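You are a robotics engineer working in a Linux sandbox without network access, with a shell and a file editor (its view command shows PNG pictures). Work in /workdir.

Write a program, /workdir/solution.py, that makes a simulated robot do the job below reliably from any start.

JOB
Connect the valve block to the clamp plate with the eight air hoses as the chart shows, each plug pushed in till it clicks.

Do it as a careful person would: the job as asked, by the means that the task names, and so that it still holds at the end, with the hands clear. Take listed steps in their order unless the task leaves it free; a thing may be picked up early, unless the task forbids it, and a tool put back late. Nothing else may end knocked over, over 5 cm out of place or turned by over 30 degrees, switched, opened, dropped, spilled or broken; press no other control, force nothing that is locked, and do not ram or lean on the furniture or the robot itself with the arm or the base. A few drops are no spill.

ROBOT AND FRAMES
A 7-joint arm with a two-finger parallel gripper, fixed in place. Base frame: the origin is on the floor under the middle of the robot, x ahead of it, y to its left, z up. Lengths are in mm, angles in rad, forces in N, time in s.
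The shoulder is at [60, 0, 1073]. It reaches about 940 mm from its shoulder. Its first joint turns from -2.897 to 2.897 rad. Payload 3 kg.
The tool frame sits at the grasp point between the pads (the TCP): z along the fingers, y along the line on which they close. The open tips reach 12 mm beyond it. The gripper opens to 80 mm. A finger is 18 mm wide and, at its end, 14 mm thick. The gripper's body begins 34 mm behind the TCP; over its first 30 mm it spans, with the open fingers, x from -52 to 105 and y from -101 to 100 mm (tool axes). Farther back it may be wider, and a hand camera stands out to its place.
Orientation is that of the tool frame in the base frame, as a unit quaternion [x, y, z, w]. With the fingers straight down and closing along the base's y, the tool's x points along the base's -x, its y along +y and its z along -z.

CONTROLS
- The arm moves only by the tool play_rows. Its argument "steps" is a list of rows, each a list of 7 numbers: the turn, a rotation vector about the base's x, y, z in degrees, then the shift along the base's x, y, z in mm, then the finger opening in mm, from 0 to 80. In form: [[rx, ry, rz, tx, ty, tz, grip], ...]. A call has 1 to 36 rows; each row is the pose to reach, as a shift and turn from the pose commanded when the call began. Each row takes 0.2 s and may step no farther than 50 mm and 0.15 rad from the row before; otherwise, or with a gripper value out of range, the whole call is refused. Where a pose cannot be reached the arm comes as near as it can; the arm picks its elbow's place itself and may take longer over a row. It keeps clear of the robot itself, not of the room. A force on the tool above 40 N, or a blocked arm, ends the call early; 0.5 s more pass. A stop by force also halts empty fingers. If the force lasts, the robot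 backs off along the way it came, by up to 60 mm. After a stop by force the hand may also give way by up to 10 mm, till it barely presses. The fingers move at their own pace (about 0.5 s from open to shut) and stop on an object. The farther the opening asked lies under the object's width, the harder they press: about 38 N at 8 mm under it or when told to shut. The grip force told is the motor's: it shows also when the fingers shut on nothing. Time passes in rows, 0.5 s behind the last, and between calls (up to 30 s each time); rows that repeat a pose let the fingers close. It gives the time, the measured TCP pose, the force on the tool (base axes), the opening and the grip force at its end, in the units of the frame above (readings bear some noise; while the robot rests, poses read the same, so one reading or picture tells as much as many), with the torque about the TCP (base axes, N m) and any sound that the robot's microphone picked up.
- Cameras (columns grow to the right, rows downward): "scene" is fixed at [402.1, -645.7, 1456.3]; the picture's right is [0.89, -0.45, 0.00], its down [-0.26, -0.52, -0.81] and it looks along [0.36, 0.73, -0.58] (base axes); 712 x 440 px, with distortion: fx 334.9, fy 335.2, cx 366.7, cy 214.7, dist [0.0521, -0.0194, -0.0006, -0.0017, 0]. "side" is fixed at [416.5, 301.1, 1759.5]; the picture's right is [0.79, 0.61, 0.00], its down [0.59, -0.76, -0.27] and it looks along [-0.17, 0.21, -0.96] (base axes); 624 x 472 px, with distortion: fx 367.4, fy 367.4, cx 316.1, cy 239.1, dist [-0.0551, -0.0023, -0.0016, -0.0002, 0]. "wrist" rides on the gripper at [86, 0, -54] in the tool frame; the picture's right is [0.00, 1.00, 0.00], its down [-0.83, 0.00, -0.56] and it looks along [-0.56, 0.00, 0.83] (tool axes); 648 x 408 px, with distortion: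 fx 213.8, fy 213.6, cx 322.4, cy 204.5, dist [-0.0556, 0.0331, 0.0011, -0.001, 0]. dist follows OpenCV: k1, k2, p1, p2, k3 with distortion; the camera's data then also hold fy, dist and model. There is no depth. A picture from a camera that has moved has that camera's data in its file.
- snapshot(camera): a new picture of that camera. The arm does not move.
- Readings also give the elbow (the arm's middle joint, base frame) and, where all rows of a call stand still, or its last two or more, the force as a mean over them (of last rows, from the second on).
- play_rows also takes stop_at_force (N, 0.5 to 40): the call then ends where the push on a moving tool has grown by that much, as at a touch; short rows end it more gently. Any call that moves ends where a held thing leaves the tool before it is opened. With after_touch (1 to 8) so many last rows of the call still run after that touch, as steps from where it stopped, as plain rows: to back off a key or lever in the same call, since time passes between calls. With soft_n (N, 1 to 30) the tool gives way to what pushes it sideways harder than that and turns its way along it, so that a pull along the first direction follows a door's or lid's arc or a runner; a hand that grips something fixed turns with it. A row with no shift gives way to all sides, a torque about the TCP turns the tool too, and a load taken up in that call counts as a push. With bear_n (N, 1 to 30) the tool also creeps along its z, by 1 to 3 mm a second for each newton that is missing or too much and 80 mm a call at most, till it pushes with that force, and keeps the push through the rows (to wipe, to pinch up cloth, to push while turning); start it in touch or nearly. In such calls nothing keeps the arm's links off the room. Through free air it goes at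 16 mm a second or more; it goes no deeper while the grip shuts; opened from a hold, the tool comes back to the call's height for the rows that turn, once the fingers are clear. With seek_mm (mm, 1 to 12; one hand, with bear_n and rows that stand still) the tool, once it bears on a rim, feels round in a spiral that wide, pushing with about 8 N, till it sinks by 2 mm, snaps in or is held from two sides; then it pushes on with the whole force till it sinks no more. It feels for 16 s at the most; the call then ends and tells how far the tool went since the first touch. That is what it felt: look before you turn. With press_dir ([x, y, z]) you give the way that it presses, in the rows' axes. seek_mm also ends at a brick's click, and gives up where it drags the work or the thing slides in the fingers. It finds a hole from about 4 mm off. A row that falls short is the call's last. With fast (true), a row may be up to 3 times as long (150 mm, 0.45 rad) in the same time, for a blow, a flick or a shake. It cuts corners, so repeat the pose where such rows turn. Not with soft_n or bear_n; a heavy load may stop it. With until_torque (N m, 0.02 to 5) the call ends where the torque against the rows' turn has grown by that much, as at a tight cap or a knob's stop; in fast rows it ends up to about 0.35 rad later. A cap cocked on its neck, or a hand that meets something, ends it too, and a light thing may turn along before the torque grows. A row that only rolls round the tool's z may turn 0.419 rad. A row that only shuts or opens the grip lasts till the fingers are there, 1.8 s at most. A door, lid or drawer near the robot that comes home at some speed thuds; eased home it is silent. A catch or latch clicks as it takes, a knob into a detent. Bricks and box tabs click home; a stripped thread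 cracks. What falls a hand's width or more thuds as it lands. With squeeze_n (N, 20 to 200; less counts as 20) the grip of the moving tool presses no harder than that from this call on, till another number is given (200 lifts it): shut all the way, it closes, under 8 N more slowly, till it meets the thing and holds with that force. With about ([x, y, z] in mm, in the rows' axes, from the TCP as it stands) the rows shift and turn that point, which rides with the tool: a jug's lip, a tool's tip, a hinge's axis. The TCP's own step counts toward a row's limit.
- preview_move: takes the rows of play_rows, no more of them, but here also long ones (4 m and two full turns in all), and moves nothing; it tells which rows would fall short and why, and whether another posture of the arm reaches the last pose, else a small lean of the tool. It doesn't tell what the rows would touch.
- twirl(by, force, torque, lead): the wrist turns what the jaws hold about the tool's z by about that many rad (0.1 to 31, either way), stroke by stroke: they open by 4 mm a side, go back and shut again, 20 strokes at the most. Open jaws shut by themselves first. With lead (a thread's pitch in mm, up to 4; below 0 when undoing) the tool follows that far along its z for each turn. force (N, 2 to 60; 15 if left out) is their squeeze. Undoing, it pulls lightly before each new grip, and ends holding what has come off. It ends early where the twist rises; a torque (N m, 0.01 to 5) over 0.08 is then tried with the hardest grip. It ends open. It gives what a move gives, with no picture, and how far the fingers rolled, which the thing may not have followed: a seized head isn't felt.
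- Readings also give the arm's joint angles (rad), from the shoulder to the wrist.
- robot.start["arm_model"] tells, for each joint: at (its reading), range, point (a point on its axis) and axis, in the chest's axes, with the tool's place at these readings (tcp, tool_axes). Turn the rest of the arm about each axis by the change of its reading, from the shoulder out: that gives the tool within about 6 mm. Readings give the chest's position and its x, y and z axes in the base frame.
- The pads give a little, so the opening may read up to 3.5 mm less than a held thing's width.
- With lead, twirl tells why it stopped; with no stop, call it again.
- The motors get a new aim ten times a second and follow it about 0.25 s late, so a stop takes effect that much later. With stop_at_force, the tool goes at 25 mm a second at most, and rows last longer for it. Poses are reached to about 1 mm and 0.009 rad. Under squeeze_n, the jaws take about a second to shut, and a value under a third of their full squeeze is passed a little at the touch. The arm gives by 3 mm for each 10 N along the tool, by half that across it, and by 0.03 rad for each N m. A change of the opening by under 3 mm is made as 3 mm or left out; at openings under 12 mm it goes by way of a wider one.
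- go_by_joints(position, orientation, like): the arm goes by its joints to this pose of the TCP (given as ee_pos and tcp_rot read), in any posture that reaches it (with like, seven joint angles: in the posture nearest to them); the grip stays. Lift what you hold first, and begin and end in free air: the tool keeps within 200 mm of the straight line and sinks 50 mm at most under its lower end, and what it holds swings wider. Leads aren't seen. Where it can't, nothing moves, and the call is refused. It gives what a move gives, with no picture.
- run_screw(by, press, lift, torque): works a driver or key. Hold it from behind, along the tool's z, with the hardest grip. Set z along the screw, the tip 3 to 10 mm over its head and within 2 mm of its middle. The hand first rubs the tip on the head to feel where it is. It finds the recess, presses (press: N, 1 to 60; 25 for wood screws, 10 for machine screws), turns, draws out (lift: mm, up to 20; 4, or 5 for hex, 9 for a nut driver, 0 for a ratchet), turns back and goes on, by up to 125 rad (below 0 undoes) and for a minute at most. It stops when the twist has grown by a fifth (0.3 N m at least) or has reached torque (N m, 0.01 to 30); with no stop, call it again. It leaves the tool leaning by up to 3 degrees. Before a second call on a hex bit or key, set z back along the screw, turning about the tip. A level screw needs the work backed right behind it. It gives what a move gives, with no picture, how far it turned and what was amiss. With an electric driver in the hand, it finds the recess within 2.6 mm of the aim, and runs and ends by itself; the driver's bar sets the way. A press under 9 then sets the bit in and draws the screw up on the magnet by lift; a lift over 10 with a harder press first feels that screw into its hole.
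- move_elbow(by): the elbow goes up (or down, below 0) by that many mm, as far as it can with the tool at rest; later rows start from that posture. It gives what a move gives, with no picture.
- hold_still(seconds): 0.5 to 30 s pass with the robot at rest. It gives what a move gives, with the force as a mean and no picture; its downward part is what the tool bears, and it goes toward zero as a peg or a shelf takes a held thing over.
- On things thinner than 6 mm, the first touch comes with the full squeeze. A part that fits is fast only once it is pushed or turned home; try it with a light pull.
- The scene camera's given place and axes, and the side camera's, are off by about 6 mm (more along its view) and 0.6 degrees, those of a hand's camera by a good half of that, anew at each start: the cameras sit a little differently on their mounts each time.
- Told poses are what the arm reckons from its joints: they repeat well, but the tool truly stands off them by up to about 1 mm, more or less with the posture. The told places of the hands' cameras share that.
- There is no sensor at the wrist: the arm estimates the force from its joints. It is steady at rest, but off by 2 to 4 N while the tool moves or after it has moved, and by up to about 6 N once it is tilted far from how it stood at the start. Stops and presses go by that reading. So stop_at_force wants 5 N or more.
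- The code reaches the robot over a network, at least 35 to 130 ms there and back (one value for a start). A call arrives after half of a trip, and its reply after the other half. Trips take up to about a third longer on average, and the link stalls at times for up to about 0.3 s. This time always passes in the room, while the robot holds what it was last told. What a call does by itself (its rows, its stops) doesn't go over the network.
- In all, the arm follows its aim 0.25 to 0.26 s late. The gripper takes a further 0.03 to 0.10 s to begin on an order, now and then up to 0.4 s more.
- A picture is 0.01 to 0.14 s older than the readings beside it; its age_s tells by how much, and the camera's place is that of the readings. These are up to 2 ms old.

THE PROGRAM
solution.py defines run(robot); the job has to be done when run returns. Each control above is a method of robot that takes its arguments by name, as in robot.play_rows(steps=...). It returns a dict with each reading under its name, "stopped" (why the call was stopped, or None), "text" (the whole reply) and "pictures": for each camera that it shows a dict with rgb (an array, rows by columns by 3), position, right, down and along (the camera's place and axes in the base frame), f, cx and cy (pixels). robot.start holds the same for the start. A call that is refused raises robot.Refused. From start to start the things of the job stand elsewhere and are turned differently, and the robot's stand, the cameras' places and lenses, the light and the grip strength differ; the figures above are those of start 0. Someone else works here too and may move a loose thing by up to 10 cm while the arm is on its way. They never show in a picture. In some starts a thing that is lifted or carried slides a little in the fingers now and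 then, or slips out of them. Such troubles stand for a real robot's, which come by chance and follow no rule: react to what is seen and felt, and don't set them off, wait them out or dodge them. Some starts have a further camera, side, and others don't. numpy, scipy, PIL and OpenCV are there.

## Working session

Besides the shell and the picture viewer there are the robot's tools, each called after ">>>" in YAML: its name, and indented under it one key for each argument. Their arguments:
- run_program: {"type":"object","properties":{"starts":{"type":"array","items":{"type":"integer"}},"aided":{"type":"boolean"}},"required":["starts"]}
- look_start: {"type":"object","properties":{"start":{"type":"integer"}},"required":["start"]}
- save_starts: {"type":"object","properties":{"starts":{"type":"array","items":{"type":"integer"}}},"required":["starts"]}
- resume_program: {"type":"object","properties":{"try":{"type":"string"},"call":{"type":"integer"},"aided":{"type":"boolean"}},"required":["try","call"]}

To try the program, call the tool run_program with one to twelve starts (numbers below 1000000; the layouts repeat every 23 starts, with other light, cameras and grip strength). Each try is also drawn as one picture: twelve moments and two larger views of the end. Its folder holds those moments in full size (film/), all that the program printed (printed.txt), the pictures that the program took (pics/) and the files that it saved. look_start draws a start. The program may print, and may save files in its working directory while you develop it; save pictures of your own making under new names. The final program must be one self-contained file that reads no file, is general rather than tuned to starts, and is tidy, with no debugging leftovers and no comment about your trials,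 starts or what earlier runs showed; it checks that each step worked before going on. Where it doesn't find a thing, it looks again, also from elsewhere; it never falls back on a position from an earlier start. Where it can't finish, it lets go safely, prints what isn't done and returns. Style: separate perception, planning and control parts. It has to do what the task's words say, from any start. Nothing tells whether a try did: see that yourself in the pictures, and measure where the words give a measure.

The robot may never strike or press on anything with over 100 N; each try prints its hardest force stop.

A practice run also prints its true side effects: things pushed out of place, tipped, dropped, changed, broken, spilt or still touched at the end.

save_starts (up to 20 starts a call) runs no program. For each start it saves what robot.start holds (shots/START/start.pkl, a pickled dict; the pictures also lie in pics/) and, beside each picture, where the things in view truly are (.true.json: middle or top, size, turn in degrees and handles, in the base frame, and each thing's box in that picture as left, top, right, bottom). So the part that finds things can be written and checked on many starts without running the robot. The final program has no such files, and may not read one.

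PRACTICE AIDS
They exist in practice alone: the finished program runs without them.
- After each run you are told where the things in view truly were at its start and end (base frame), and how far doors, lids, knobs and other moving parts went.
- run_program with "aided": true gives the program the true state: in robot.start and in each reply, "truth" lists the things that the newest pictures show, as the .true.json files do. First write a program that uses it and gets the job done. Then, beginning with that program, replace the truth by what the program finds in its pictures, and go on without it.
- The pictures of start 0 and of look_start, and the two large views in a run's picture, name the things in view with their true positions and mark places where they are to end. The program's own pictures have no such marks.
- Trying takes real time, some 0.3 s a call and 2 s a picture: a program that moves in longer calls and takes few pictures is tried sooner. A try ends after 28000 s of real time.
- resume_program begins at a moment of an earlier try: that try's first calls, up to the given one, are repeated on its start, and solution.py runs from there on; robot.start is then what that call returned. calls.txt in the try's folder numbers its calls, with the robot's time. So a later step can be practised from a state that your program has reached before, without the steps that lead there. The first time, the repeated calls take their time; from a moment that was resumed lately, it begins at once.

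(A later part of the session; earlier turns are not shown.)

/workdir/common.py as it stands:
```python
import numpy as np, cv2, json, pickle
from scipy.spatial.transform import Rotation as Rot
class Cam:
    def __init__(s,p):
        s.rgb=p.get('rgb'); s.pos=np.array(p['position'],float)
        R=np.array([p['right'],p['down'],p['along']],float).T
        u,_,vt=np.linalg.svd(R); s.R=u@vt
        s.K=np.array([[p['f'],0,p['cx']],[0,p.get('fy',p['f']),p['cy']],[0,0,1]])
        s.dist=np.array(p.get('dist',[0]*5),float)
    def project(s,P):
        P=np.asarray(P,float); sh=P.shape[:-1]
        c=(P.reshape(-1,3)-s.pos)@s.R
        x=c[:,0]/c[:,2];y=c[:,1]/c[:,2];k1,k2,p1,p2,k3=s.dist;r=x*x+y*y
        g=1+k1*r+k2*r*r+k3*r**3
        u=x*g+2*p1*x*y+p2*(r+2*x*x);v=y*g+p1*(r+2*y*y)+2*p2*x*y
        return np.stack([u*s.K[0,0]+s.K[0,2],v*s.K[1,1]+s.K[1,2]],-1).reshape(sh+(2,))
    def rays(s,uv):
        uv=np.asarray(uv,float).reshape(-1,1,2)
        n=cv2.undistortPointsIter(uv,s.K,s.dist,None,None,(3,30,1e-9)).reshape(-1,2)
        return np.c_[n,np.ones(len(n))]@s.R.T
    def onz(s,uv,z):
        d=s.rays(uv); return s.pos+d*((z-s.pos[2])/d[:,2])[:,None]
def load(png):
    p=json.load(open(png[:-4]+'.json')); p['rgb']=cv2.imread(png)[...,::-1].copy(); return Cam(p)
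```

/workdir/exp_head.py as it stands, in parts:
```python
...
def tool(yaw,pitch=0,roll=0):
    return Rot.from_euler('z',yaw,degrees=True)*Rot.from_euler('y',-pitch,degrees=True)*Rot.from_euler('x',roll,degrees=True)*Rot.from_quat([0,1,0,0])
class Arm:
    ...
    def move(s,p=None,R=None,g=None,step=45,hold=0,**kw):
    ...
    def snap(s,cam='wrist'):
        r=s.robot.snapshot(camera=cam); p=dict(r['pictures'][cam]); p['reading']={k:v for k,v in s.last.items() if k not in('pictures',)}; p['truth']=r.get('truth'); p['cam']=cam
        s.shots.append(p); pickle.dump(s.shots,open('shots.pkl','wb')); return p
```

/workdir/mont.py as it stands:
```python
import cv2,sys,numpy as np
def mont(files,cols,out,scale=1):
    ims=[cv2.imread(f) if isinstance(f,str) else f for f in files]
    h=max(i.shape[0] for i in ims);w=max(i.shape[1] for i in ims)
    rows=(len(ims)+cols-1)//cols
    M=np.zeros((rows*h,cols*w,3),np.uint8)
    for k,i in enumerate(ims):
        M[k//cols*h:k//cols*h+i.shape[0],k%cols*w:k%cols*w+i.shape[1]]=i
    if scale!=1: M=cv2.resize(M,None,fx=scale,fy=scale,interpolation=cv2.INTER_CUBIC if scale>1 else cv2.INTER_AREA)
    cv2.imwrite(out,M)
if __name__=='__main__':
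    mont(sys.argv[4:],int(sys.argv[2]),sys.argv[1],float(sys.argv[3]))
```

>>> run_program:
  starts: [0]
  aided: true

```text
start 0: the program ran to its end; ended at 38 s after 35 calls; force stops 0; side effects: none; picture: runs/007_start0/film.png
truly, at the start (base frame, mm): blue air hose middle [270.0, 423.0, 744.0]; blue hose plug middle [10.0, 419.0, 747.0], turned -89.0 degrees; blue hose plug middle [530.0, 428.0, 747.0], turned -90.0 degrees; yellow air hose middle [280.0, 456.0, 744.0]; yellow hose plug middle [20.0, 456.0, 747.0], turned -92.0 degrees; yellow hose plug middle [540.0, 456.0, 747.0], turned -92.0 degrees; blue air hose middle [280.0, 484.0, 744.0]; blue hose plug middle [20.0, 484.0, 747.0], turned -95.0 degrees; blue hose plug middle [540.0, 484.0, 747.0], turned -107.0 degrees; yellow air hose middle [280.0, 512.0, 744.0]; yellow hose plug middle [20.0, 512.0, 747.0], turned -92.0 degrees; yellow hose plug middle [540.0, 512.0, 747.0], turned -92.0 degrees; blue air hose middle [280.0, 540.0, 744.0]; blue hose plug middle [20.0, 540.0, 747.0], turned -95.0 degrees; blue hose plug middle [540.0, 540.0, 747.0], turned -104.0 degrees; yellow air hose middle [356.0, 596.0, 747.0]
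truly, at the end (base frame, mm): blue air hose middle [270.0, 423.0, 744.0]; blue hose plug middle [10.0, 419.0, 747.0], turned -89.0 degrees; blue hose plug middle [530.0, 428.0, 747.0], turned -90.0 degrees; yellow air hose middle [280.0, 456.0, 744.0]; yellow hose plug middle [20.0, 456.0, 747.0], turned -92.0 degrees; yellow hose plug middle [540.0, 456.0, 747.0], turned -92.0 degrees; blue air hose middle [280.0, 484.0, 744.0]; blue hose plug middle [20.0, 484.0, 747.0], turned -99.0 degrees; blue hose plug middle [540.0, 484.0, 747.0], turned -109.0 degrees; yellow air hose middle [280.0, 512.0, 744.0]; yellow hose plug middle [20.0, 512.0, 747.0], turned -92.0 degrees; yellow hose plug middle [540.0, 512.0, 747.0], turned -92.0 degrees; blue air hose middle [280.0, 540.0, 744.0]; blue hose plug middle [20.0, 540.0, 747.0], turned -96.0 degrees; blue hose plug middle [540.0, 540.0, 747.0], turned -105.0 degrees; yellow air hose middle [356.0, 590.0, 747.0]
[0.5, -1.5, 0.6] T [0.06, 0.16, 0.11] o 14.1 38.3 None {'mean force': [0.78, -1.11, -0.15]} 5.5s
t 17.2 aim [ 68.  661.  776.5] at [68.1, 660.6, 777.0] F [1.6, -1.7, -0.7] T [0.22, 0.08, 0.1] o 14.1 38.1 None {'mean force': [1.46, -1.84, -0.5]} 3.4s
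t 18.4 aim [ 68.  663.  776.5] at [68.4, 662.9, 776.5] F [1.5, -2.0, -0.7] T [0.15, 0.07, 0.02] o 14.1 38.0 None {'mean force': [1.41, -1.83, -0.63]} 3.9s
t 19.7 aim [ 68.  665.  776.5] at [68.1, 663.6, 776.0] F [2.0, -7.8, -0.3] T [0.34, 0.17, 0.04] o 14.1 37.6 None {'mean force': [2.06, -7.8, -0.28]} 3.3s
t 20.9 aim [ 68.  667.  776.5] at [68.1, 663.7, 776.1] F [1.6, -13.0, 1.0] T [0.35, 0.17, 0.05] o 14.1 37.9 None {'mean force': [1.63, -13.02, 1.1]} 2.5s
t 22.2 aim [ 68.  669.  776.5] at [68.1, 663.7, 776.0] F [1.5, -19.9, 3.1] T [0.36, 0.19, 0.08] o 14.1 37.5 None {'mean force': [1.53, -19.8, 3.08]} 2.6s
t 23.4 aim [ 68.  671.  776.5] at [67.8, 663.9, 775.3] F [1.4, -21.9, 3.3] T [0.25, 0.16, 0.07] o 14.1 38.4 None {'mean force': [1.41, -21.9, 3.3]} 3.0s
t 24.7 aim [ 68.  673.  776.5] at [68.2, 669.7, 773.4] F [2.2, -10.4, -3.0] T [0.04, 0.03, 0.15] o 14.1 38.1 None {'mean force': [2.27, -11.3, -3.52]} 3.8s
t 26.0 aim [ 68.  675.  776.5] at [68.2, 670.0, 773.5] F [2.6, -17.2, -1.3] T [0.07, 0.07, 0.13] o 14.1 38.2 None {'mean force': [2.41, -17.0, -1.19]} 3.0s
t 27.2 aim [ 68.  677.  776.5] at [68.5, 670.3, 773.7] F [1.8, -20.9, -0.1] T [0.09, 0.08, 0.18] o 14.1 37.8 None {'mean force': [1.74, -20.89, -0.1]} 2.5s
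t 28.5 aim [ 68.  679.  776.5] at [68.4, 670.8, 773.7] F [2.1, -27.8, 2.3] T [0.09, 0.09, 0.18] o 14.1 37.4 None {'mean force': [2.16, -27.6, 2.2]} 3.0s
t 29.7 aim [ 68.  681.  776.5] at [68.3, 671.2, 773.5] F [3.0, -30.2, 2.9] T [0.0, 0.1, 0.15] o 14.1 37.8 None {'mean force': [3.04, -30.19, 3.01]} 2.9s
t 31.1 aim [ 68.  676.  776.5] at [68.3, 671.2, 773.4] F [2.3, -13.3, -2.5] T [-0.07, 0.11, 0.15] o 14.1 37.9 None {'mean force': [2.43, -13.34, -2.65]} 2.6s
t 32.3 aim [ 68.  678.  776.5] at [68.3, 671.2, 773.5] F [2.2, -20.9, -0.1] T [-0.02, 0.1, 0.15] o 14.1 37.5 None {'mean force': [2.3, -20.95, -0.05]} 2.8s
t 34.0 aim [ 68.  678.  776.5] at [68.3, 671.2, 773.5] F [2.0, -2.1, -1.1] T [0.13, 0.12, 0.12] o 20.1 0.0 None {'mean force': [2.05, -2.2, -1.15]} 3.0s
t 35.4 aim [ 68.  678.  876.5] at [68.5, 677.0, 876.7] F [2.5, -0.4, -0.8] T [-0.09, 0.36, 0.04] o 20.1 0.0 None {} 1.3s
t 38.2 aim [ 280  500 1050] at [279.7, 499.6, 1049.9] F [0.4, -0.8, 0.3] T [0.09, 0.09, 0.14] o 80.0 0.0 None {} 1.6s
```

```bash
cd /workdir; head -8 runs/007_start0/printed.txt | cut -c1-220;  python3 mont.py v/a.png 3 1 $(ls runs/007_start0/pics/*.png | tail -n +4 )
```

```text
t 3.2 aim [ 280  500 1000] at [279.9, 500.5, 999.7] F [2.0, -3.4, 0.6] T [0.24, 0.19, 0.07] o 23.9 0.0 None {} 2.0s
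t 6.2 aim [  7.  574.5 800. ] at [7.3, 574.6, 800.4] F [2.2, -0.3, -0.3] T [0.07, 0.13, 0.19] o 23.9 0.0 None {} 1.7s
t 7.1 aim [  7.  574.5 765. ] at [7.0, 574.5, 764.8] F [2.3, -0.6, -1.5] T [0.0, 0.28, 0.11] o 23.9 0.1 None {} 0.9s
t 8.2 aim [  7.  574.5 753.5] at [6.5, 573.9, 753.9] F [3.2, 0.4, 0.5] T [-0.04, 0.36, 0.16] o 23.9 0.0 None {} 0.7s
t 9.9 aim [  7.  574.5 753.5] at [6.7, 573.8, 753.8] F [3.3, 0.5, 0.6] T [-0.04, 0.35, 0.17] o 14.1 38.3 None {'mean force': [3.25, 0.45, 0.58]} 3.4s
t 11.1 aim [  7.  574.5 800. ] at [6.8, 574.2, 800.2] F [1.1, -0.2, -1.5] T [0.05, 0.18, -0.08] o 14.1 37.8 None {} 2.5s
t 14.3 aim [ 68 640 800] at [68.2, 640.2, 799.6] F [1.1, -2.1, -1.7] T [0.37, 0.2, 0.26] o 14.1 37.8 None {} 14.3s
t 15.8 aim [ 68.  655.  776.5] at [68.1, 654.8, 776.8] F [0.5, -1.5, 0.6] T [0.06, 0.16, 0.11] o 14.1 38.3 None {'mean force': [0.78, -1.11, -0.15]} 5.5s
```

View /workdir/v/a.png

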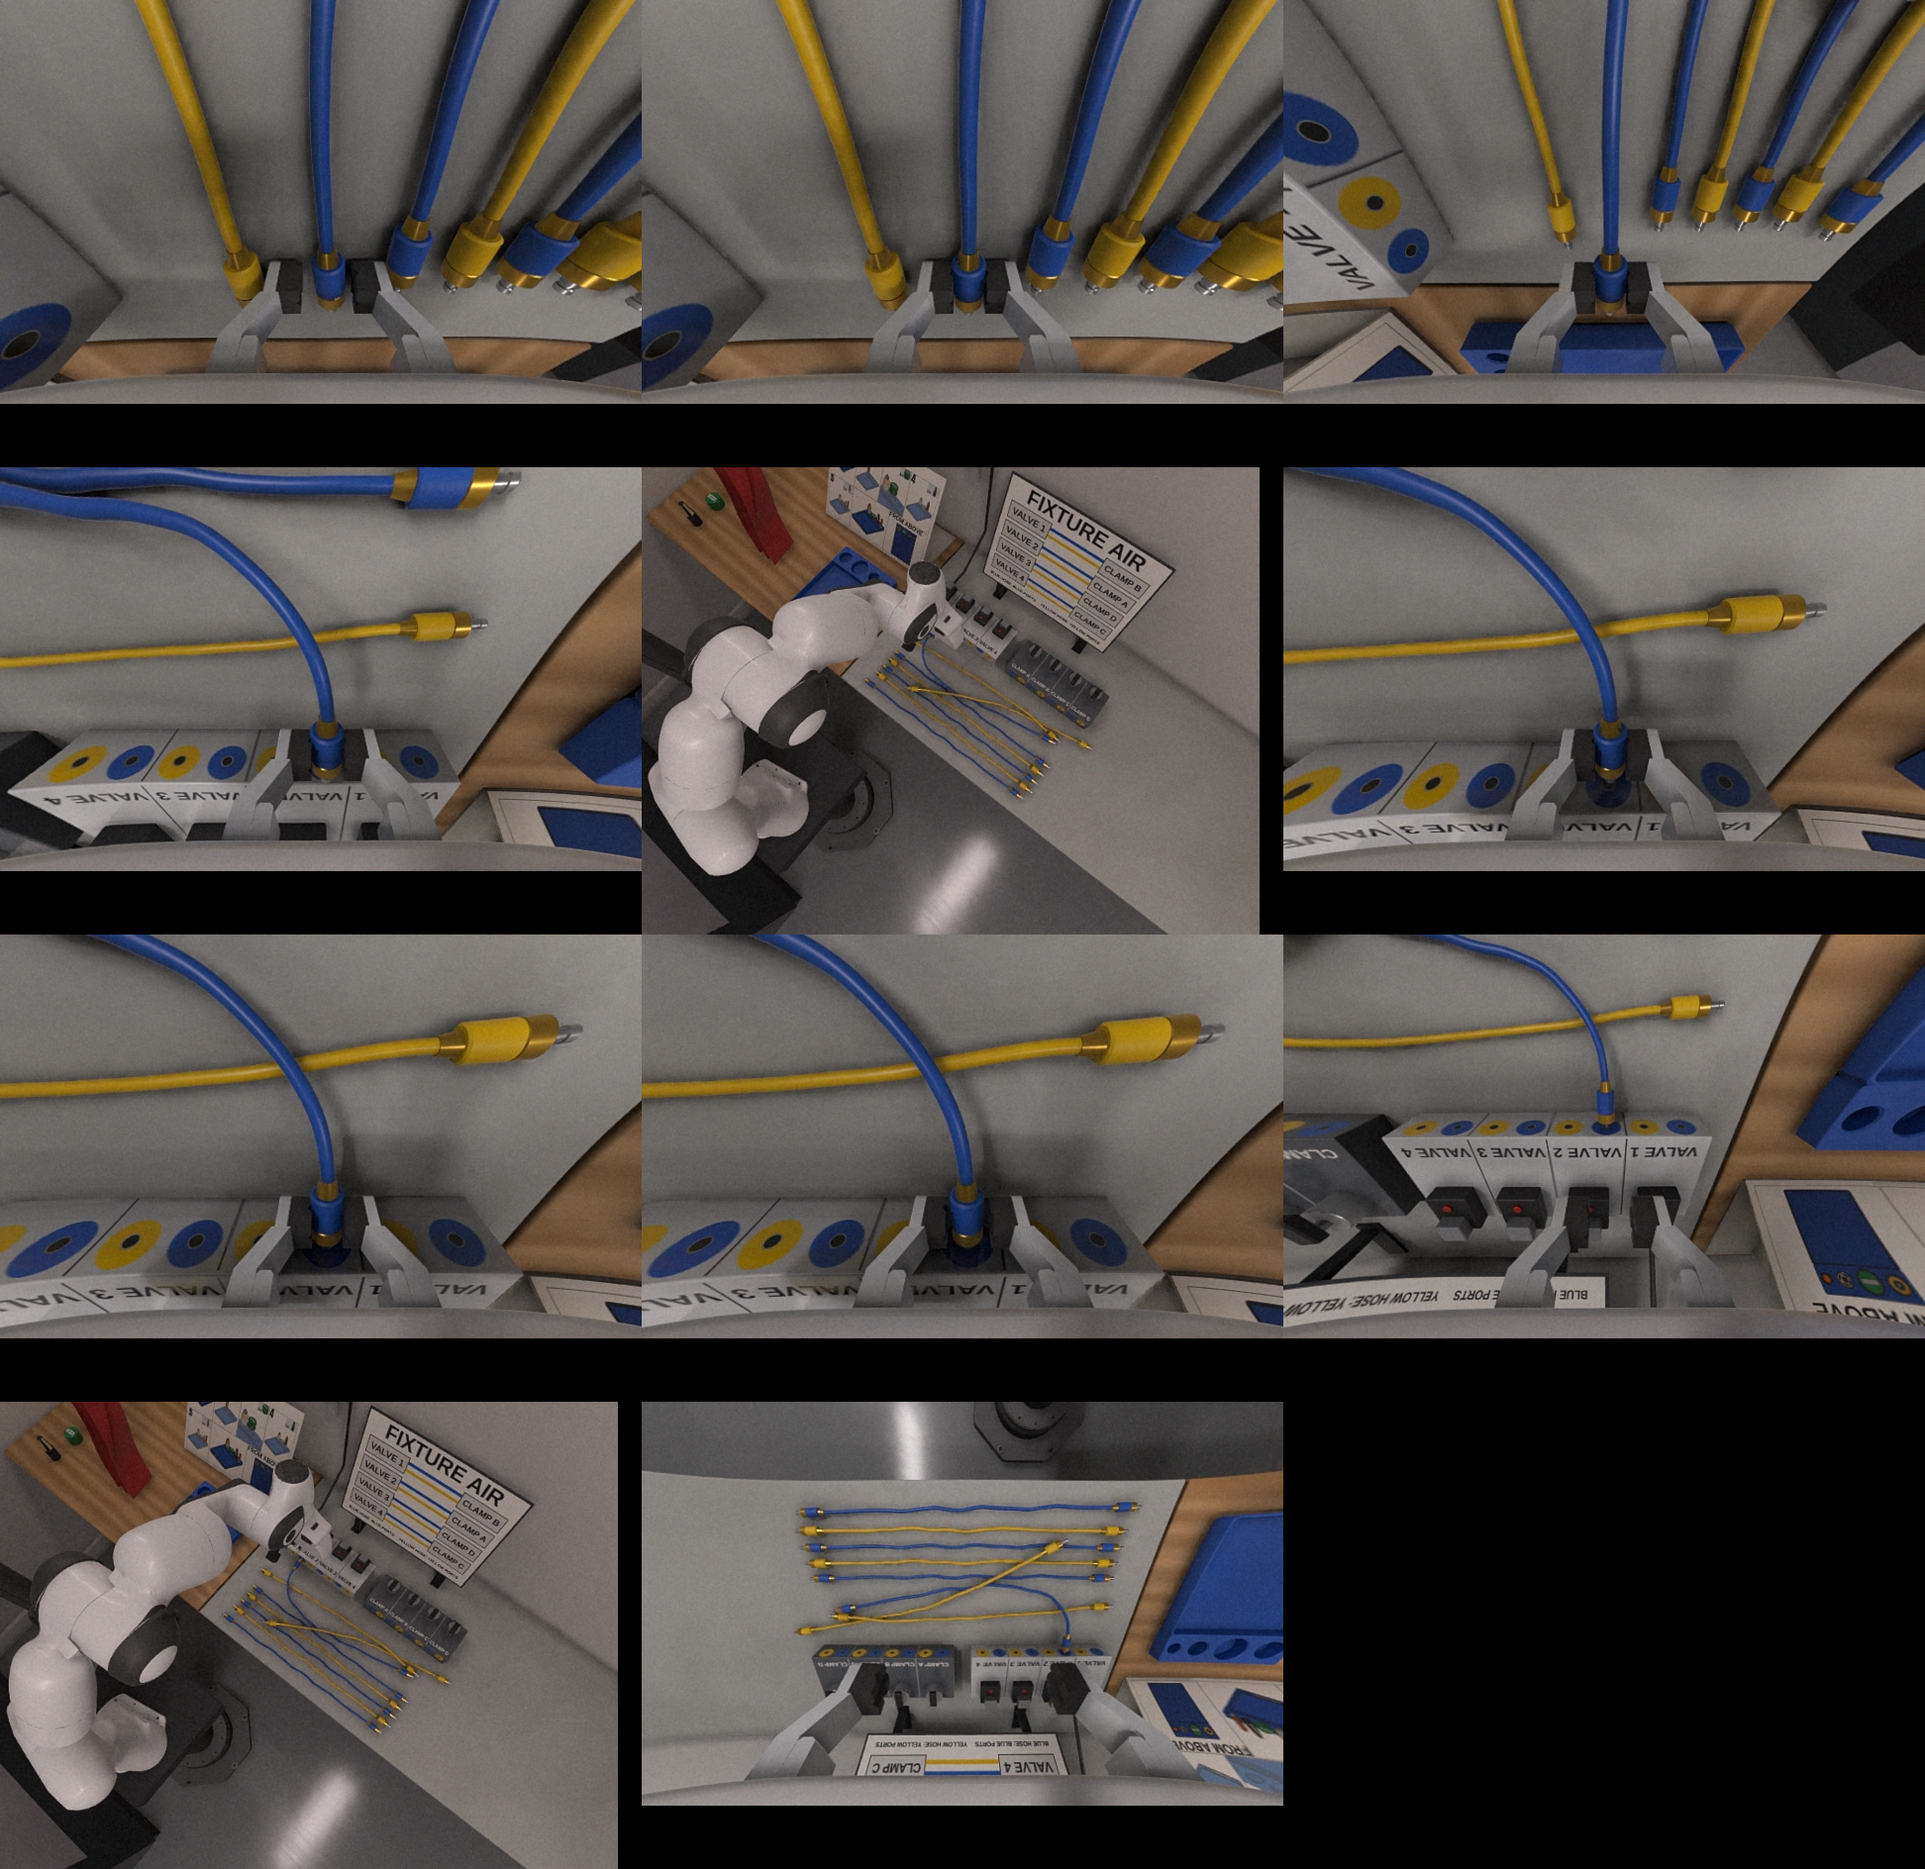

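```bash
cd /workdir; cat runs/007_start0/calls.txt | head -16; python3 - <<'E'
from common import *
from mont import mont
S=[s for s in pickle.load(open('runs/007_start0/shots.pkl','rb')) if s['cam']=='wrist']
ims=[]
for s in S[:7]:
    im=cv2.resize(s['rgb'][240:335,295:370,::-1],None,fx=6,fy=6,interpolation=cv2.INTER_CUBIC)
    im=np.clip(im*1.8,0,255).astype(np.uint8)
    for y in range(0,95,10): im[y*6,:10]=255; im[y*6,::12]=255
    ims.append(im)
s=S[7]; ims.append(np.clip(1.8*cv2.resize(s['rgb'][130:225,290:365,::-1],None,fx=6,fy=6,interpolation=cv2.INTER_CUBIC),0,255).astype(np.uint8))
mont(ims,4,'v/a.png')
E
```

```text
1 3.2 s play_rows
2 6.2 s play_rows
3 7.1 s play_rows
4 8.2 s play_rows
5 8.3 s snapshot
6 9.9 s play_rows
7 10.1 s snapshot
8 11.1 s play_rows
9 11.2 s snapshot
10 14.3 s play_rows
11 14.4 s snapshot
12 14.6 s snapshot
13 15.8 s play_rows
14 15.9 s snapshot
15 17.2 s play_rows
16 18.4 s play_rows
```

View /workdir/v/a.png

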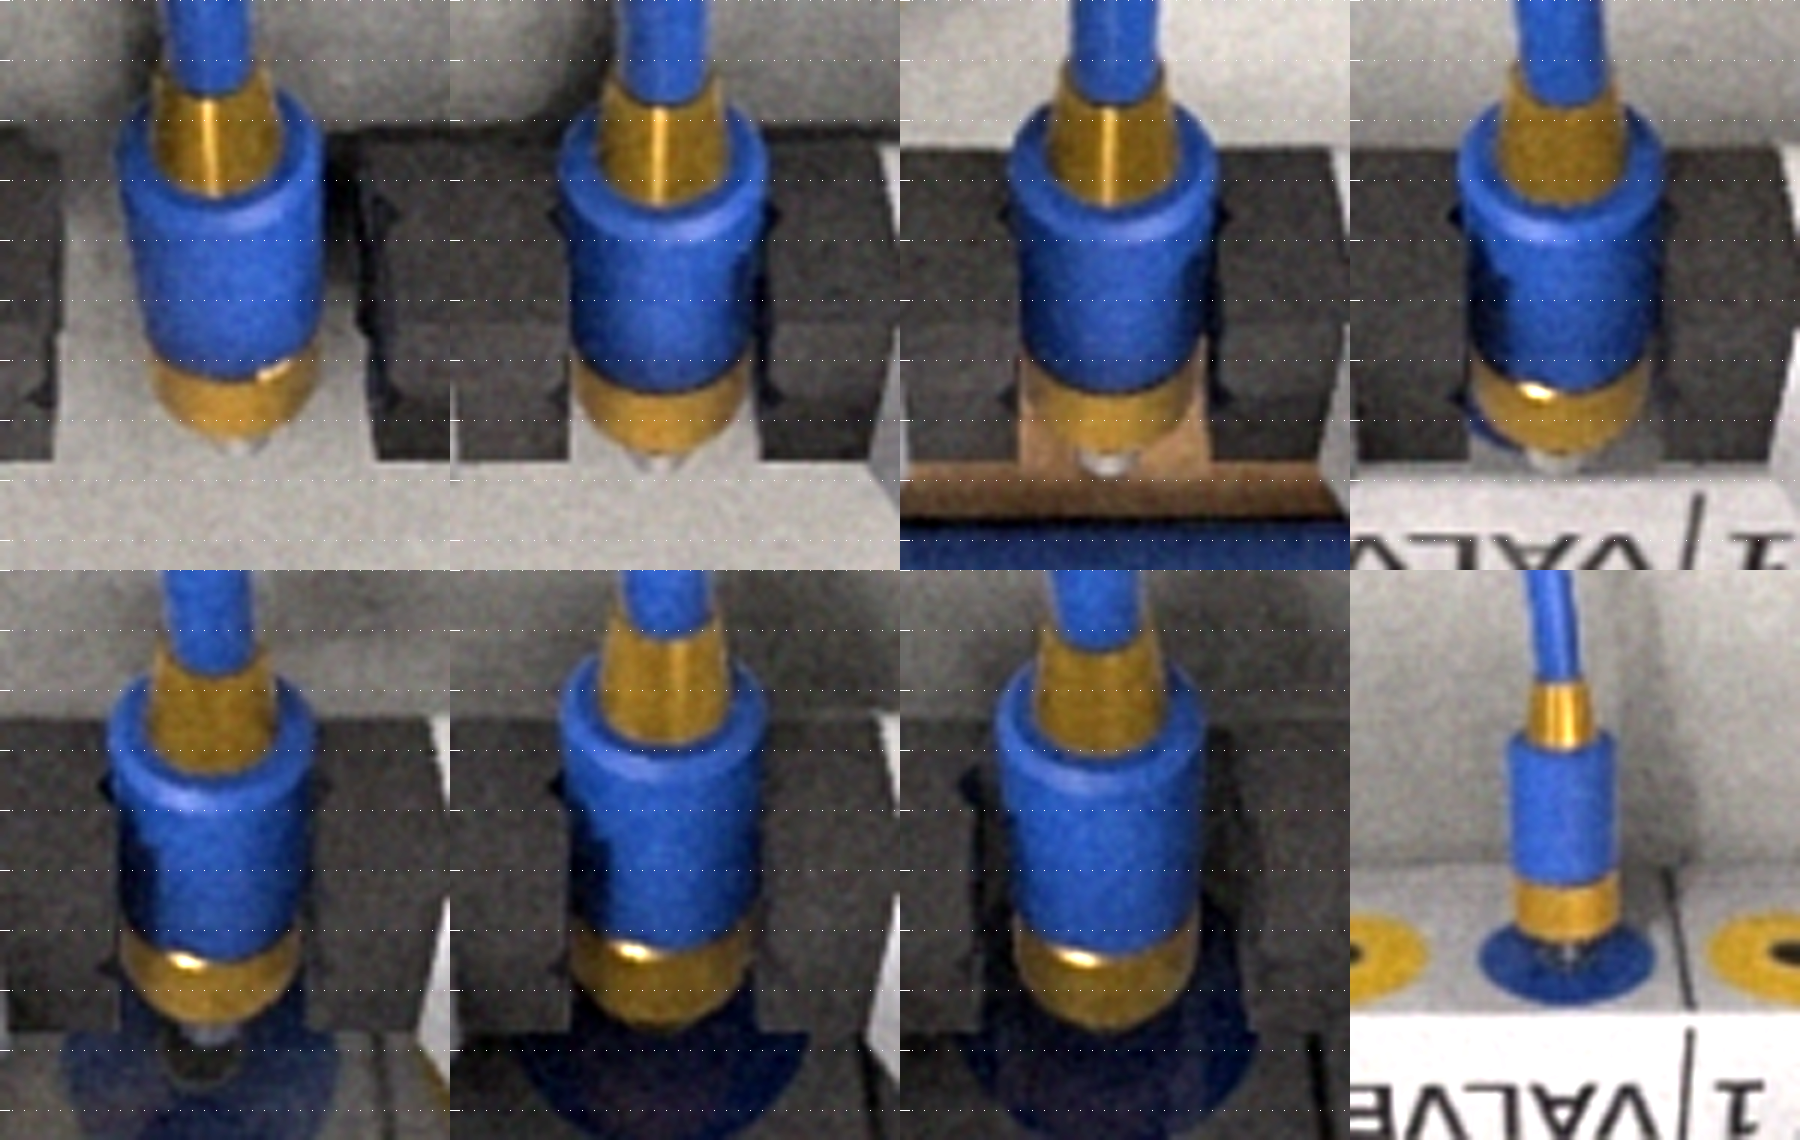

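```bash
cd /workdir; cat exp_head.py > solution.py; cat >> solution.py <<'E'
def run(robot):
    a=Arm(robot); a.g=0; a.R=tool(90); a.p=np.array([68,655,776.5])
    z=774.0
    a.move([68,660,z],hold=2)
    for y in (664,666,668,670,672,674,676,678,680,682):
        r=a.move([68,y,z],hold=2)
        if 'click' in r['text']: print(r['text']); break
    a.snap()
    a.move([68,a.p[1]-6,z],hold=2)
    a.move([68,a.p[1]-3,z],hold=2)
    a.move([68,a.p[1]-3,z],hold=2)
    a.move([68,a.p[1]+6,z],hold=2)
    a.move(g=20,hold=2)
    a.move(a.p+[0,0,70]); a.snap()
E
```

```text
(no output)
```

>>> resume_program:
  try: "007_start0"
  call: 13
  aided: true

```text
start 0: the program ran to its end; ended at 38 s after 19 calls; force stops 0; side effects: none; picture: runs/008_start0/film.png
truly, at the start (base frame, mm): blue air hose middle [270.0, 423.0, 744.0]; blue hose plug middle [10.0, 419.0, 747.0], turned -89.0 degrees; blue hose plug middle [530.0, 428.0, 747.0], turned -90.0 degrees; yellow air hose middle [280.0, 456.0, 744.0]; yellow hose plug middle [20.0, 456.0, 747.0], turned -92.0 degrees; yellow hose plug middle [540.0, 456.0, 747.0], turned -92.0 degrees; blue air hose middle [280.0, 484.0, 744.0]; blue hose plug middle [20.0, 484.0, 747.0], turned -95.0 degrees; blue hose plug middle [540.0, 484.0, 747.0], turned -107.0 degrees; yellow air hose middle [280.0, 512.0, 744.0]; yellow hose plug middle [20.0, 512.0, 747.0], turned -92.0 degrees; yellow hose plug middle [540.0, 512.0, 747.0], turned -92.0 degrees; blue air hose middle [280.0, 540.0, 744.0]; blue hose plug middle [20.0, 540.0, 747.0], turned -95.0 degrees; blue hose plug middle [540.0, 540.0, 747.0], turned -104.0 degrees; yellow air hose middle [356.0, 596.0, 747.0]
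truly, at the end (base frame, mm): blue air hose middle [270.0, 423.0, 744.0]; blue hose plug middle [10.0, 419.0, 747.0], turned -89.0 degrees; blue hose plug middle [530.0, 428.0, 747.0], turned -90.0 degrees; yellow air hose middle [280.0, 456.0, 744.0]; yellow hose plug middle [20.0, 456.0, 747.0], turned -92.0 degrees; yellow hose plug middle [540.0, 456.0, 747.0], turned -92.0 degrees; blue air hose middle [280.0, 484.0, 744.0]; blue hose plug middle [20.0, 484.0, 747.0], turned -99.0 degrees; blue hose plug middle [540.0, 484.0, 747.0], turned -109.0 degrees; yellow air hose middle [280.0, 512.0, 744.0]; yellow hose plug middle [20.0, 512.0, 747.0], turned -92.0 degrees; yellow hose plug middle [540.0, 512.0, 747.0], turned -92.0 degrees; blue air hose middle [280.0, 540.0, 744.0]; blue hose plug middle [20.0, 540.0, 747.0], turned -96.0 degrees; blue hose plug middle [540.0, 540.0, 747.0], turned -105.0 degrees; yellow air hose middle [356.0, 590.0, 747.0]
8.2, 659.8, 774.3] F [1.2, -2.3, -0.8] T [0.33, 0.04, 0.08] o 14.1 38.1 None {'mean force': [1.17, -2.21, -0.75]} 3.0s
t 18.3 aim [ 68. 664. 774.] at [68.2, 663.4, 774.3] F [0.4, -1.6, -0.6] T [0.19, -0.03, 0.11] o 14.1 38.0 None {'mean force': [0.56, -1.72, -0.65]} 4.3s
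t 19.6 aim [ 68. 666. 774.] at [68.2, 664.0, 774.4] F [1.3, -7.6, 2.1] T [0.17, -0.07, 0.13] o 14.1 37.3 None {'mean force': [1.36, -7.67, 2.19]} 2.6s
t 20.8 aim [ 68. 668. 774.] at [68.2, 664.1, 774.5] F [1.7, -13.6, 4.0] T [0.17, -0.07, 0.12] o 14.1 37.9 None {'mean force': [1.71, -13.71, 3.98]} 1.7s
t 22.0 aim [ 68. 670. 774.] at [68.2, 664.3, 774.1] F [1.6, -20.7, 6.8] T [0.13, -0.02, 0.13] o 14.1 37.8 None {'mean force': [1.6, -20.73, 6.88]} 2.0s
t 23.2 aim [ 68. 672. 774.] at [68.4, 669.6, 773.7] F [1.3, -7.5, 1.2] T [0.09, 0.05, 0.16] o 14.1 38.6 None {'mean force': [1.5, -7.64, 0.99]} 2.1s
t 24.5 aim [ 68. 674. 774.] at [68.4, 670.0, 773.7] F [1.4, -14.0, 3.7] T [0.1, 0.05, 0.19] o 14.1 38.0 None {'mean force': [1.51, -13.8, 3.71]} 2.0s
t 25.7 aim [ 68. 676. 774.] at [68.4, 670.6, 773.7] F [2.2, -19.2, 4.4] T [0.16, -0.05, 0.16] o 14.1 38.0 None {'mean force': [2.21, -19.29, 4.5]} 1.9s
t 26.9 aim [ 68. 678. 774.] at [68.4, 671.0, 773.6] F [1.3, -24.2, 6.6] T [0.17, -0.03, 0.16] o 14.1 38.0 None {'mean force': [1.3, -24.02, 6.5]} 1.6s
t 28.2 aim [ 68. 680. 774.] at [68.6, 671.4, 773.3] F [1.1, -28.3, 8.0] T [0.02, -0.03, 0.17] o 14.1 38.1 None {'mean force': [1.1, -28.4, 8.09]} 1.9s
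t 29.4 aim [ 68. 682. 774.] at [68.4, 672.9, 773.1] F [3.3, -28.1, 6.1] T [-0.06, 0.1, 0.2] o 14.1 38.2 None {'mean force': [3.36, -28.04, 6.06]} 2.0s
t 30.8 aim [ 68. 676. 774.] at [68.4, 672.9, 773.0] F [3.4, -10.8, 0.7] T [-0.13, 0.1, 0.2] o 14.1 38.2 None {'mean force': [3.34, -10.87, 0.66]} 1.9s
t 32.0 aim [ 68. 673. 774.] at [68.4, 672.9, 773.0] F [2.8, 0.8, -3.6] T [-0.11, 0.1, 0.2] o 14.1 37.3 None {'mean force': [2.8, 0.67, -3.48]} 2.5s
t 33.3 aim [ 68. 670. 774.] at [68.6, 670.7, 773.2] F [2.8, 4.3, -3.3] T [-0.14, 0.22, 0.09] o 14.1 37.6 None {'mean force': [2.77, 4.71, -3.38]} 3.1s
t 34.5 aim [ 68. 676. 774.] at [68.3, 671.8, 773.4] F [2.9, -13.2, 0.7] T [0.02, 0.3, 0.15] o 14.1 37.9 None {'mean force': [2.92, -13.02, 0.86]} 2.3s
t 36.4 aim [ 68. 676. 774.] at [68.3, 671.8, 773.4] F [2.7, -0.2, -0.6] T [0.06, 0.3, 0.12] o 20.1 0.0 None {'mean force': [2.72, -0.33, -0.72]} 3.6s
t 37.4 aim [ 68. 676. 844.] at [68.1, 675.8, 843.9] F [1.3, -1.0, 0.5] T [-0.06, 0.19, 0.08] o 20.1 0.0 None {} 1.1s
```

```bash
cd /workdir; cat exp_head.py > solution.py; cat >> solution.py <<'E'
def run(robot):
    a=Arm(robot); a.g=0; a.R=tool(90); a.p=np.array([68,655,776.5])
    z=774.0
    a.move([68.2,661,z],hold=2)
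    r=robot.play_rows(steps=[[0,0,0,0,0,0,0]]*3,bear_n=28,seek_mm=3,press_dir=[0,1,0]); print(r['text'])
    a.p=np.array(r['ee_pos'])
    a.snap()
    r=robot.play_rows(steps=[[0,0,0,0,0,0,22]]*3); print(r['text'])
    r=robot.play_rows(steps=[[0,0,0,0,0,40,22]]); print(r['text'])
    a.p=np.array(r['ee_pos']); a.g=22
    a.move([68,700,880]);a.move([68,750,860],tool(90,-20),80); a.snap()
    a.move([100,680,820],tool(180,0),80); a.snap()
E
python3 - <<'E'
from common import *
from mont import mont
S=[s for s in pickle.load(open('runs/008_start0/shots.pkl','rb')) if s['cam']=='wrist']
ims=[np.clip(1.8*cv2.resize(S[0]['rgb'][240:335,295:370,::-1],None,fx=6,fy=6,interpolation=cv2.INTER_CUBIC),0,255).astype(np.uint8),
np.clip(1.8*cv2.resize(S[1]['rgb'][150:245,290:365,::-1],None,fx=6,fy=6,interpolation=cv2.INTER_CUBIC),0,255).astype(np.uint8)]
mont(ims,2,'v/a.png')
E
```

```text
(no output)
```

>>> resume_program:
  try: "007_start0"
  call: 13
  aided: true

```text
start 0: the program ran to its end; ended at 32 s after 10 calls; force stops 0; side effects: none; picture: runs/009_start0/film.png
truly, at the start (base frame, mm): blue air hose middle [270.0, 423.0, 744.0]; blue hose plug middle [10.0, 419.0, 747.0], turned -89.0 degrees; blue hose plug middle [530.0, 428.0, 747.0], turned -90.0 degrees; yellow air hose middle [280.0, 456.0, 744.0]; yellow hose plug middle [20.0, 456.0, 747.0], turned -92.0 degrees; yellow hose plug middle [540.0, 456.0, 747.0], turned -92.0 degrees; blue air hose middle [280.0, 484.0, 744.0]; blue hose plug middle [20.0, 484.0, 747.0], turned -95.0 degrees; blue hose plug middle [540.0, 484.0, 747.0], turned -107.0 degrees; yellow air hose middle [280.0, 512.0, 744.0]; yellow hose plug middle [20.0, 512.0, 747.0], turned -92.0 degrees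; yellow hose plug middle [540.0, 512.0, 747.0], turned -92.0 degrees; blue air hose middle [280.0, 540.0, 744.0]; blue hose plug middle [20.0, 540.0, 747.0], turned -95.0 degrees; blue hose plug middle [540.0, 540.0, 747.0], turned -104.0 degrees; yellow air hose middle [356.0, 596.0, 747.0]
truly, at the end (base frame, mm): blue air hose middle [270.0, 423.0, 744.0]; blue hose plug middle [10.0, 419.0, 747.0], turned -89.0 degrees; blue hose plug middle [530.0, 428.0, 747.0], turned -90.0 degrees; yellow air hose middle [280.0, 456.0, 744.0]; yellow hose plug middle [20.0, 456.0, 747.0], turned -92.0 degrees; yellow hose plug middle [540.0, 456.0, 747.0], turned -92.0 degrees; blue air hose middle [280.0, 484.0, 744.0]; blue hose plug middle [20.0, 484.0, 747.0], turned -99.0 degrees; blue hose plug middle [540.0, 484.0, 747.0], turned -109.0 degrees; yellow air hose middle [280.0, 512.0, 744.0]; yellow hose plug middle [20.0, 512.0, 747.0], turned -92.0 degrees; yellow hose plug middle [540.0, 512.0, 747.0], turned -92.0 degrees; blue air hose middle [280.0, 540.0, 744.0]; blue hose plug middle [20.0, 540.0, 747.0], turned -96.0 degrees; blue hose plug middle [540.0, 540.0, 747.0], turned -105.0 degrees; yellow air hose middle [356.0, 590.0, 747.0]
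t 17.1 aim [ 68.2 661.  774. ] at [68.2, 660.6, 774.1] F [1.1, -2.5, -1.2] T [0.28, 0.05, 0.19] o 14.1 38.1 None {'mean force': [1.15, -2.22, -1.09]} 3.3s
t: 23.5
ee_pos: [68.5, 676.1, 775.5]
tcp_rot: [0.709, -0.705, 0.01, 0.016]
force: [1.2, -1.6, -0.7]
mean force: [0.5, -11.57, 0.82]
torque: [-0.02, 0.13, 0.04]
opening: 14.1
grip_force: 38.3
joint angles: [1.414, 0.829, 0.162, 1.627, -0.168, 0.737, 0.079]
elbow: [91.9, 286.0, 1227.0]
joints allow a turn about the tool's z of: [2.443, -4.189]
the tool went since the first touch: [0.1, 12.6, 2.0]
chest position: [0.0, 0.2, 1072.8]
chest axes: [[1.0, 0.0, 0.0], [0.0, 1.0, 0.0], [0.0, 0.0, 1.0]]
heard: snap
stopped in row 3: it sank and bears again, or is held from two sides; the commanded pose is now the measured one
t: 24.9
ee_pos: [68.5, 676.1, 775.5]
tcp_rot: [0.709, -0.705, 0.01, 0.016]
force: [1.6, -1.9, 0.1]
mean force: [1.54, -1.97, 0.1]
torque: [0.0, 0.12, 0.03]
opening: 22.0
grip_force: 0.0
joint angles: [1.414, 0.829, 0.162, 1.627, -0.168, 0.738, 0.079]
elbow: [91.9, 286.0, 1227.0]
joints allow a turn about the tool's z of: [2.443, -4.189]
chest position: [0.0, 0.1, 1072.8]
chest axes: [[1.0, 0.0, 0.0], [0.0, 1.0, 0.0], [0.0, 0.0, 1.0]]
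t: 25.7
ee_pos: [68.7, 675.4, 814.4]
tcp_rot: [0.709, -0.705, 0.01, 0.016]
force: [0.3, -0.5, 0.9]
torque: [0.01, 0.03, 0.08]
opening: 22.0
grip_force: 0.0
joint angles: [1.401, 0.75, 0.178, 1.653, -0.161, 0.791, 0.075]
elbow: [91.9, 273.0, 1249.0]
joints allow a turn about the tool's z of: [2.443, -4.189]
chest position: [0.0, 0.2, 1072.8]
chest axes: [[1.0, 0.0, 0.0], [0.0, 1.0, 0.0], [0.0, 0.0, 1.0]]
t 26.8 aim [ 68 700 880] at [67.7, 700.9, 880.2] F [0.3, -1.0, 0.0] T [0.05, 0.12, 0.17] o 22.0 0.0 None {} 1.0s
t 28.3 aim [ 68 750 860] at [68.1, 739.6, 864.8] F [1.0, -0.6, 0.8] T [0.02, 0.28, 0.38] o 80.0 0.0 None {'out of reach, approached as far as the arm can': 'row 3 (row 3: the arm is stretched; short by 12.0 mm and 0.087 rad)'} 1.5s
t 31.4 aim [100 680 820] at [99.8, 669.8, 825.2] F [0.3, -4.6, -0.2] T [0.52, -0.03, 0.01] o 80.0 0.1 None {} 2.8s
```

```bash
cd /workdir; grep -n heard runs/00[78]*/printed.txt; python3 - <<'E'
from common import *
from mont import mont
S=[s for s in pickle.load(open('runs/008_start0/shots.pkl','rb')) if s['cam']=='wrist']
f=lambda s,y,x:np.clip(1.8*cv2.resize(s['rgb'][y:y+95,x:x+75,::-1],None,fx=6,fy=6,interpolation=cv2.INTER_CUBIC),0,255).astype(np.uint8)
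ims=[f(S[0],240,295),f(S[1],150,290)]
S=[s for s in pickle.load(open('runs/009_start0/shots.pkl','rb')) if s['cam']=='wrist']
ims.append(f(S[0],240,295))
for s in S[1:]:
    u,v=Cam(s).project([68,680,770]).astype(int); ims.append(f(s,max(0,v-47),u-37))
mont(ims,5,'v/a.png',.8)
E
```

```text
(no output)
```

View /workdir/v/a.png

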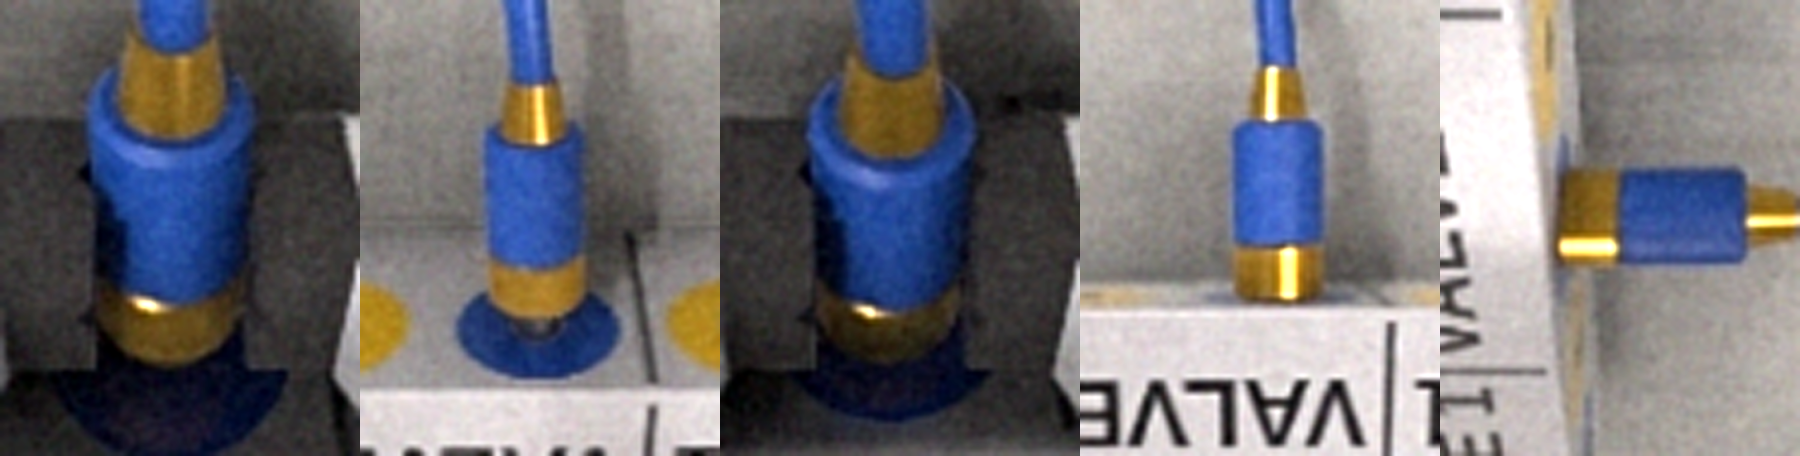

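```bash
cd /workdir; cat exp_head.py > solution.py; cat >> solution.py <<'E'
def run(robot):
    a=Arm(robot); a.g=0; a.R=tool(90); a.p=np.array([68,655,776.5])
    def brief(r): print('  ',r['t'],r['ee_pos'],np.round((Rot.from_quat(r['tcp_rot'])*tool(90).inv()).as_rotvec(degrees=True),1),r.get('heard'),r.get('the tool went since the first touch'),r['stopped'],r['opening'])
    for dx,dz,bn in [(2.5,0,28),(0,2.5,22),(-2,-2.5,18),(0,0,14)]:
        a.move([68.4+dx,660,775.3+dz],tool(90),hold=2)
        r=robot.play_rows(steps=[[0,0,0,0,0,0,0]]*3,bear_n=bn,seek_mm=4,press_dir=[0,1,0]); brief(r)
        a.p=np.array(r['ee_pos']); a.R=Rot.from_quat(r['tcp_rot']); y=a.p[1]
        for k in range(4):
            r=a.move(a.p-[0,3,0])
            if r['ee_pos'][1]<y-5: break
        a.snap()
        if r['ee_pos'][1]>y-5: break
        a.move([68.4,655,775.3])
E
```

```text
(no output)
```

>>> resume_program:
  try: "007_start0"
  call: 13
  aided: true

```text
start 0: the program ran to its end; ended at 60 s after 26 calls; force stops 0; side effects: blue3 hose a is still touched; picture: runs/010_start0/film.png
truly, at the start (base frame, mm): blue air hose middle [270.0, 423.0, 744.0]; blue hose plug middle [10.0, 419.0, 747.0], turned -89.0 degrees; blue hose plug middle [530.0, 428.0, 747.0], turned -90.0 degrees; yellow air hose middle [280.0, 456.0, 744.0]; yellow hose plug middle [20.0, 456.0, 747.0], turned -92.0 degrees; yellow hose plug middle [540.0, 456.0, 747.0], turned -92.0 degrees; blue air hose middle [280.0, 484.0, 744.0]; blue hose plug middle [20.0, 484.0, 747.0], turned -95.0 degrees; blue hose plug middle [540.0, 484.0, 747.0], turned -107.0 degrees; yellow air hose middle [280.0, 512.0, 744.0]; yellow hose plug middle [20.0, 512.0, 747.0],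 turned -92.0 degrees; yellow hose plug middle [540.0, 512.0, 747.0], turned -92.0 degrees; blue air hose middle [280.0, 540.0, 744.0]; blue hose plug middle [20.0, 540.0, 747.0], turned -95.0 degrees; blue hose plug middle [540.0, 540.0, 747.0], turned -104.0 degrees; yellow air hose middle [356.0, 596.0, 747.0]
truly, at the end (base frame, mm): blue air hose middle [270.0, 423.0, 744.0]; blue hose plug middle [10.0, 419.0, 747.0], turned -89.0 degrees; blue hose plug middle [530.0, 428.0, 747.0], turned -90.0 degrees; yellow air hose middle [280.0, 456.0, 744.0]; yellow hose plug middle [20.0, 456.0, 747.0], turned -92.0 degrees; yellow hose plug middle [540.0, 456.0, 747.0], turned -92.0 degrees; blue air hose middle [280.0, 484.0, 744.0]; blue hose plug middle [20.0, 484.0, 747.0], turned -99.0 degrees; blue hose plug middle [540.0, 484.0, 747.0], turned -109.0 degrees; yellow air hose middle [280.0, 512.0, 744.0]; yellow hose plug middle [20.0, 512.0, 747.0], turned -92.0 degrees; yellow hose plug middle [540.0, 512.0, 747.0], turned -92.0 degrees; blue air hose middle [280.0, 540.0, 744.0]; blue hose plug middle [20.0, 540.0, 747.0], turned -96.0 degrees; blue hose plug middle [540.0, 540.0, 747.0], turned -105.0 degrees; yellow air hose middle [357.0, 589.0, 746.0]
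{} 1.6s
t 25.6 aim [ 68.5 667.3 775.5] at [68.5, 668.8, 775.4] F [1.0, 3.2, 0.0] T [-0.11, 0.18, 0.04] o 14.1 37.8 None {} 1.7s
t 26.6 aim [ 68.4 655.  775.3] at [68.6, 655.7, 774.8] F [2.3, -2.3, -0.7] T [0.14, 0.4, 0.17] o 14.1 38.6 None {'heard': 'pop'} 1.3s
t 28.0 aim [ 68.4 660.  777.8] at [68.7, 660.4, 777.1] F [0.9, -0.1, 0.9] T [0.0, 0.11, 0.12] o 14.1 38.3 None {'mean force': [0.87, -0.08, 1.15]} 1.9s
   33.6 [68.5, 676.2, 775.3] [-1.9  0.1  0.2] snap [-0.2, 12.1, -1.0] stopped in row 3: it sank and bears again, or is held from two sides; the commanded pose is now the measured one 14.1
t 34.5 aim [ 68.5 673.2 775.3] at [68.5, 676.2, 775.2] F [2.0, 6.2, -1.9] T [-0.03, 0.12, 0.01] o 14.1 38.3 None {} 1.3s
t 35.3 aim [ 68.5 670.2 775.3] at [68.7, 673.5, 775.1] F [1.8, 8.1, 0.4] T [0.03, 0.17, -0.01] o 14.1 38.3 None {} 1.2s
t 36.2 aim [ 68.5 667.2 775.3] at [68.5, 668.7, 775.3] F [1.7, 1.2, 0.2] T [0.16, 0.34, 0.23] o 14.1 38.4 None {} 1.5s
t 37.2 aim [ 68.4 655.  775.3] at [68.3, 655.5, 775.6] F [1.4, -1.3, -1.0] T [0.16, 0.21, 0.15] o 14.1 38.2 None {'heard': 'pop'} 1.4s
t 38.4 aim [ 66.4 660.  772.8] at [66.3, 660.2, 772.3] F [0.9, -1.0, -0.4] T [0.28, -0.05, 0.16] o 14.1 38.1 None {'mean force': [1.16, -1.2, -0.26]} 2.1s
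   44.4 [68.6, 671.4, 774.9] [-0.6 -0.1  0.1] None [2.1, 7.5, 3.1] stopped in row 3: it sank and bears again, or is held from two sides; the commanded pose is now the measured one 14.1
t 45.2 aim [ 68.6 668.4 774.9] at [68.6, 670.0, 774.8] F [0.6, 1.8, -1.9] T [0.01, 0.21, 0.15] o 14.1 37.9 None {} 1.8s
t 46.0 aim [ 68.6 665.4 774.9] at [68.5, 666.3, 774.8] F [2.5, -1.3, -0.2] T [-0.08, 0.23, 0.17] o 14.1 38.1 None {} 1.2s
t 47.0 aim [ 68.4 655.  775.3] at [68.5, 655.9, 774.7] F [1.4, 0.0, -0.8] T [-0.04, 0.35, 0.15] o 14.1 38.1 None {} 1.8s
t 48.3 aim [ 68.4 660.  775.3] at [68.1, 660.6, 775.1] F [1.1, -0.3, 0.5] T [0.01, 0.09, 0.19] o 14.1 37.8 None {'mean force': [1.17, -0.31, 0.63]} 2.2s
   57.7 [67.7, 671.5, 775.0] [-1.3 -0.5 -1.3] None [-0.7, 4.1, 0.6] stopped in row 3: it sank and bears again, or is held from two sides; the commanded pose is now the measured one 14.1
t 58.5 aim [ 67.7 668.5 775. ] at [67.5, 669.7, 774.9] F [-0.2, 1.2, 0.0] T [0.14, -0.01, 0.06] o 14.1 37.6 None {} 1.9s
t 59.3 aim [ 67.7 665.5 775. ] at [67.8, 665.8, 775.1] F [1.2, -2.2, 2.6] T [0.13, 0.17, 0.03] o 14.1 37.7 None {} 1.7s
t 60.4 aim [ 68.4 655.  775.3] at [69.0, 655.8, 775.3] F [0.8, -0.6, 0.8] T [0.15, 0.27, 0.01] o 14.1 38.0 None {} 2.0s
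```

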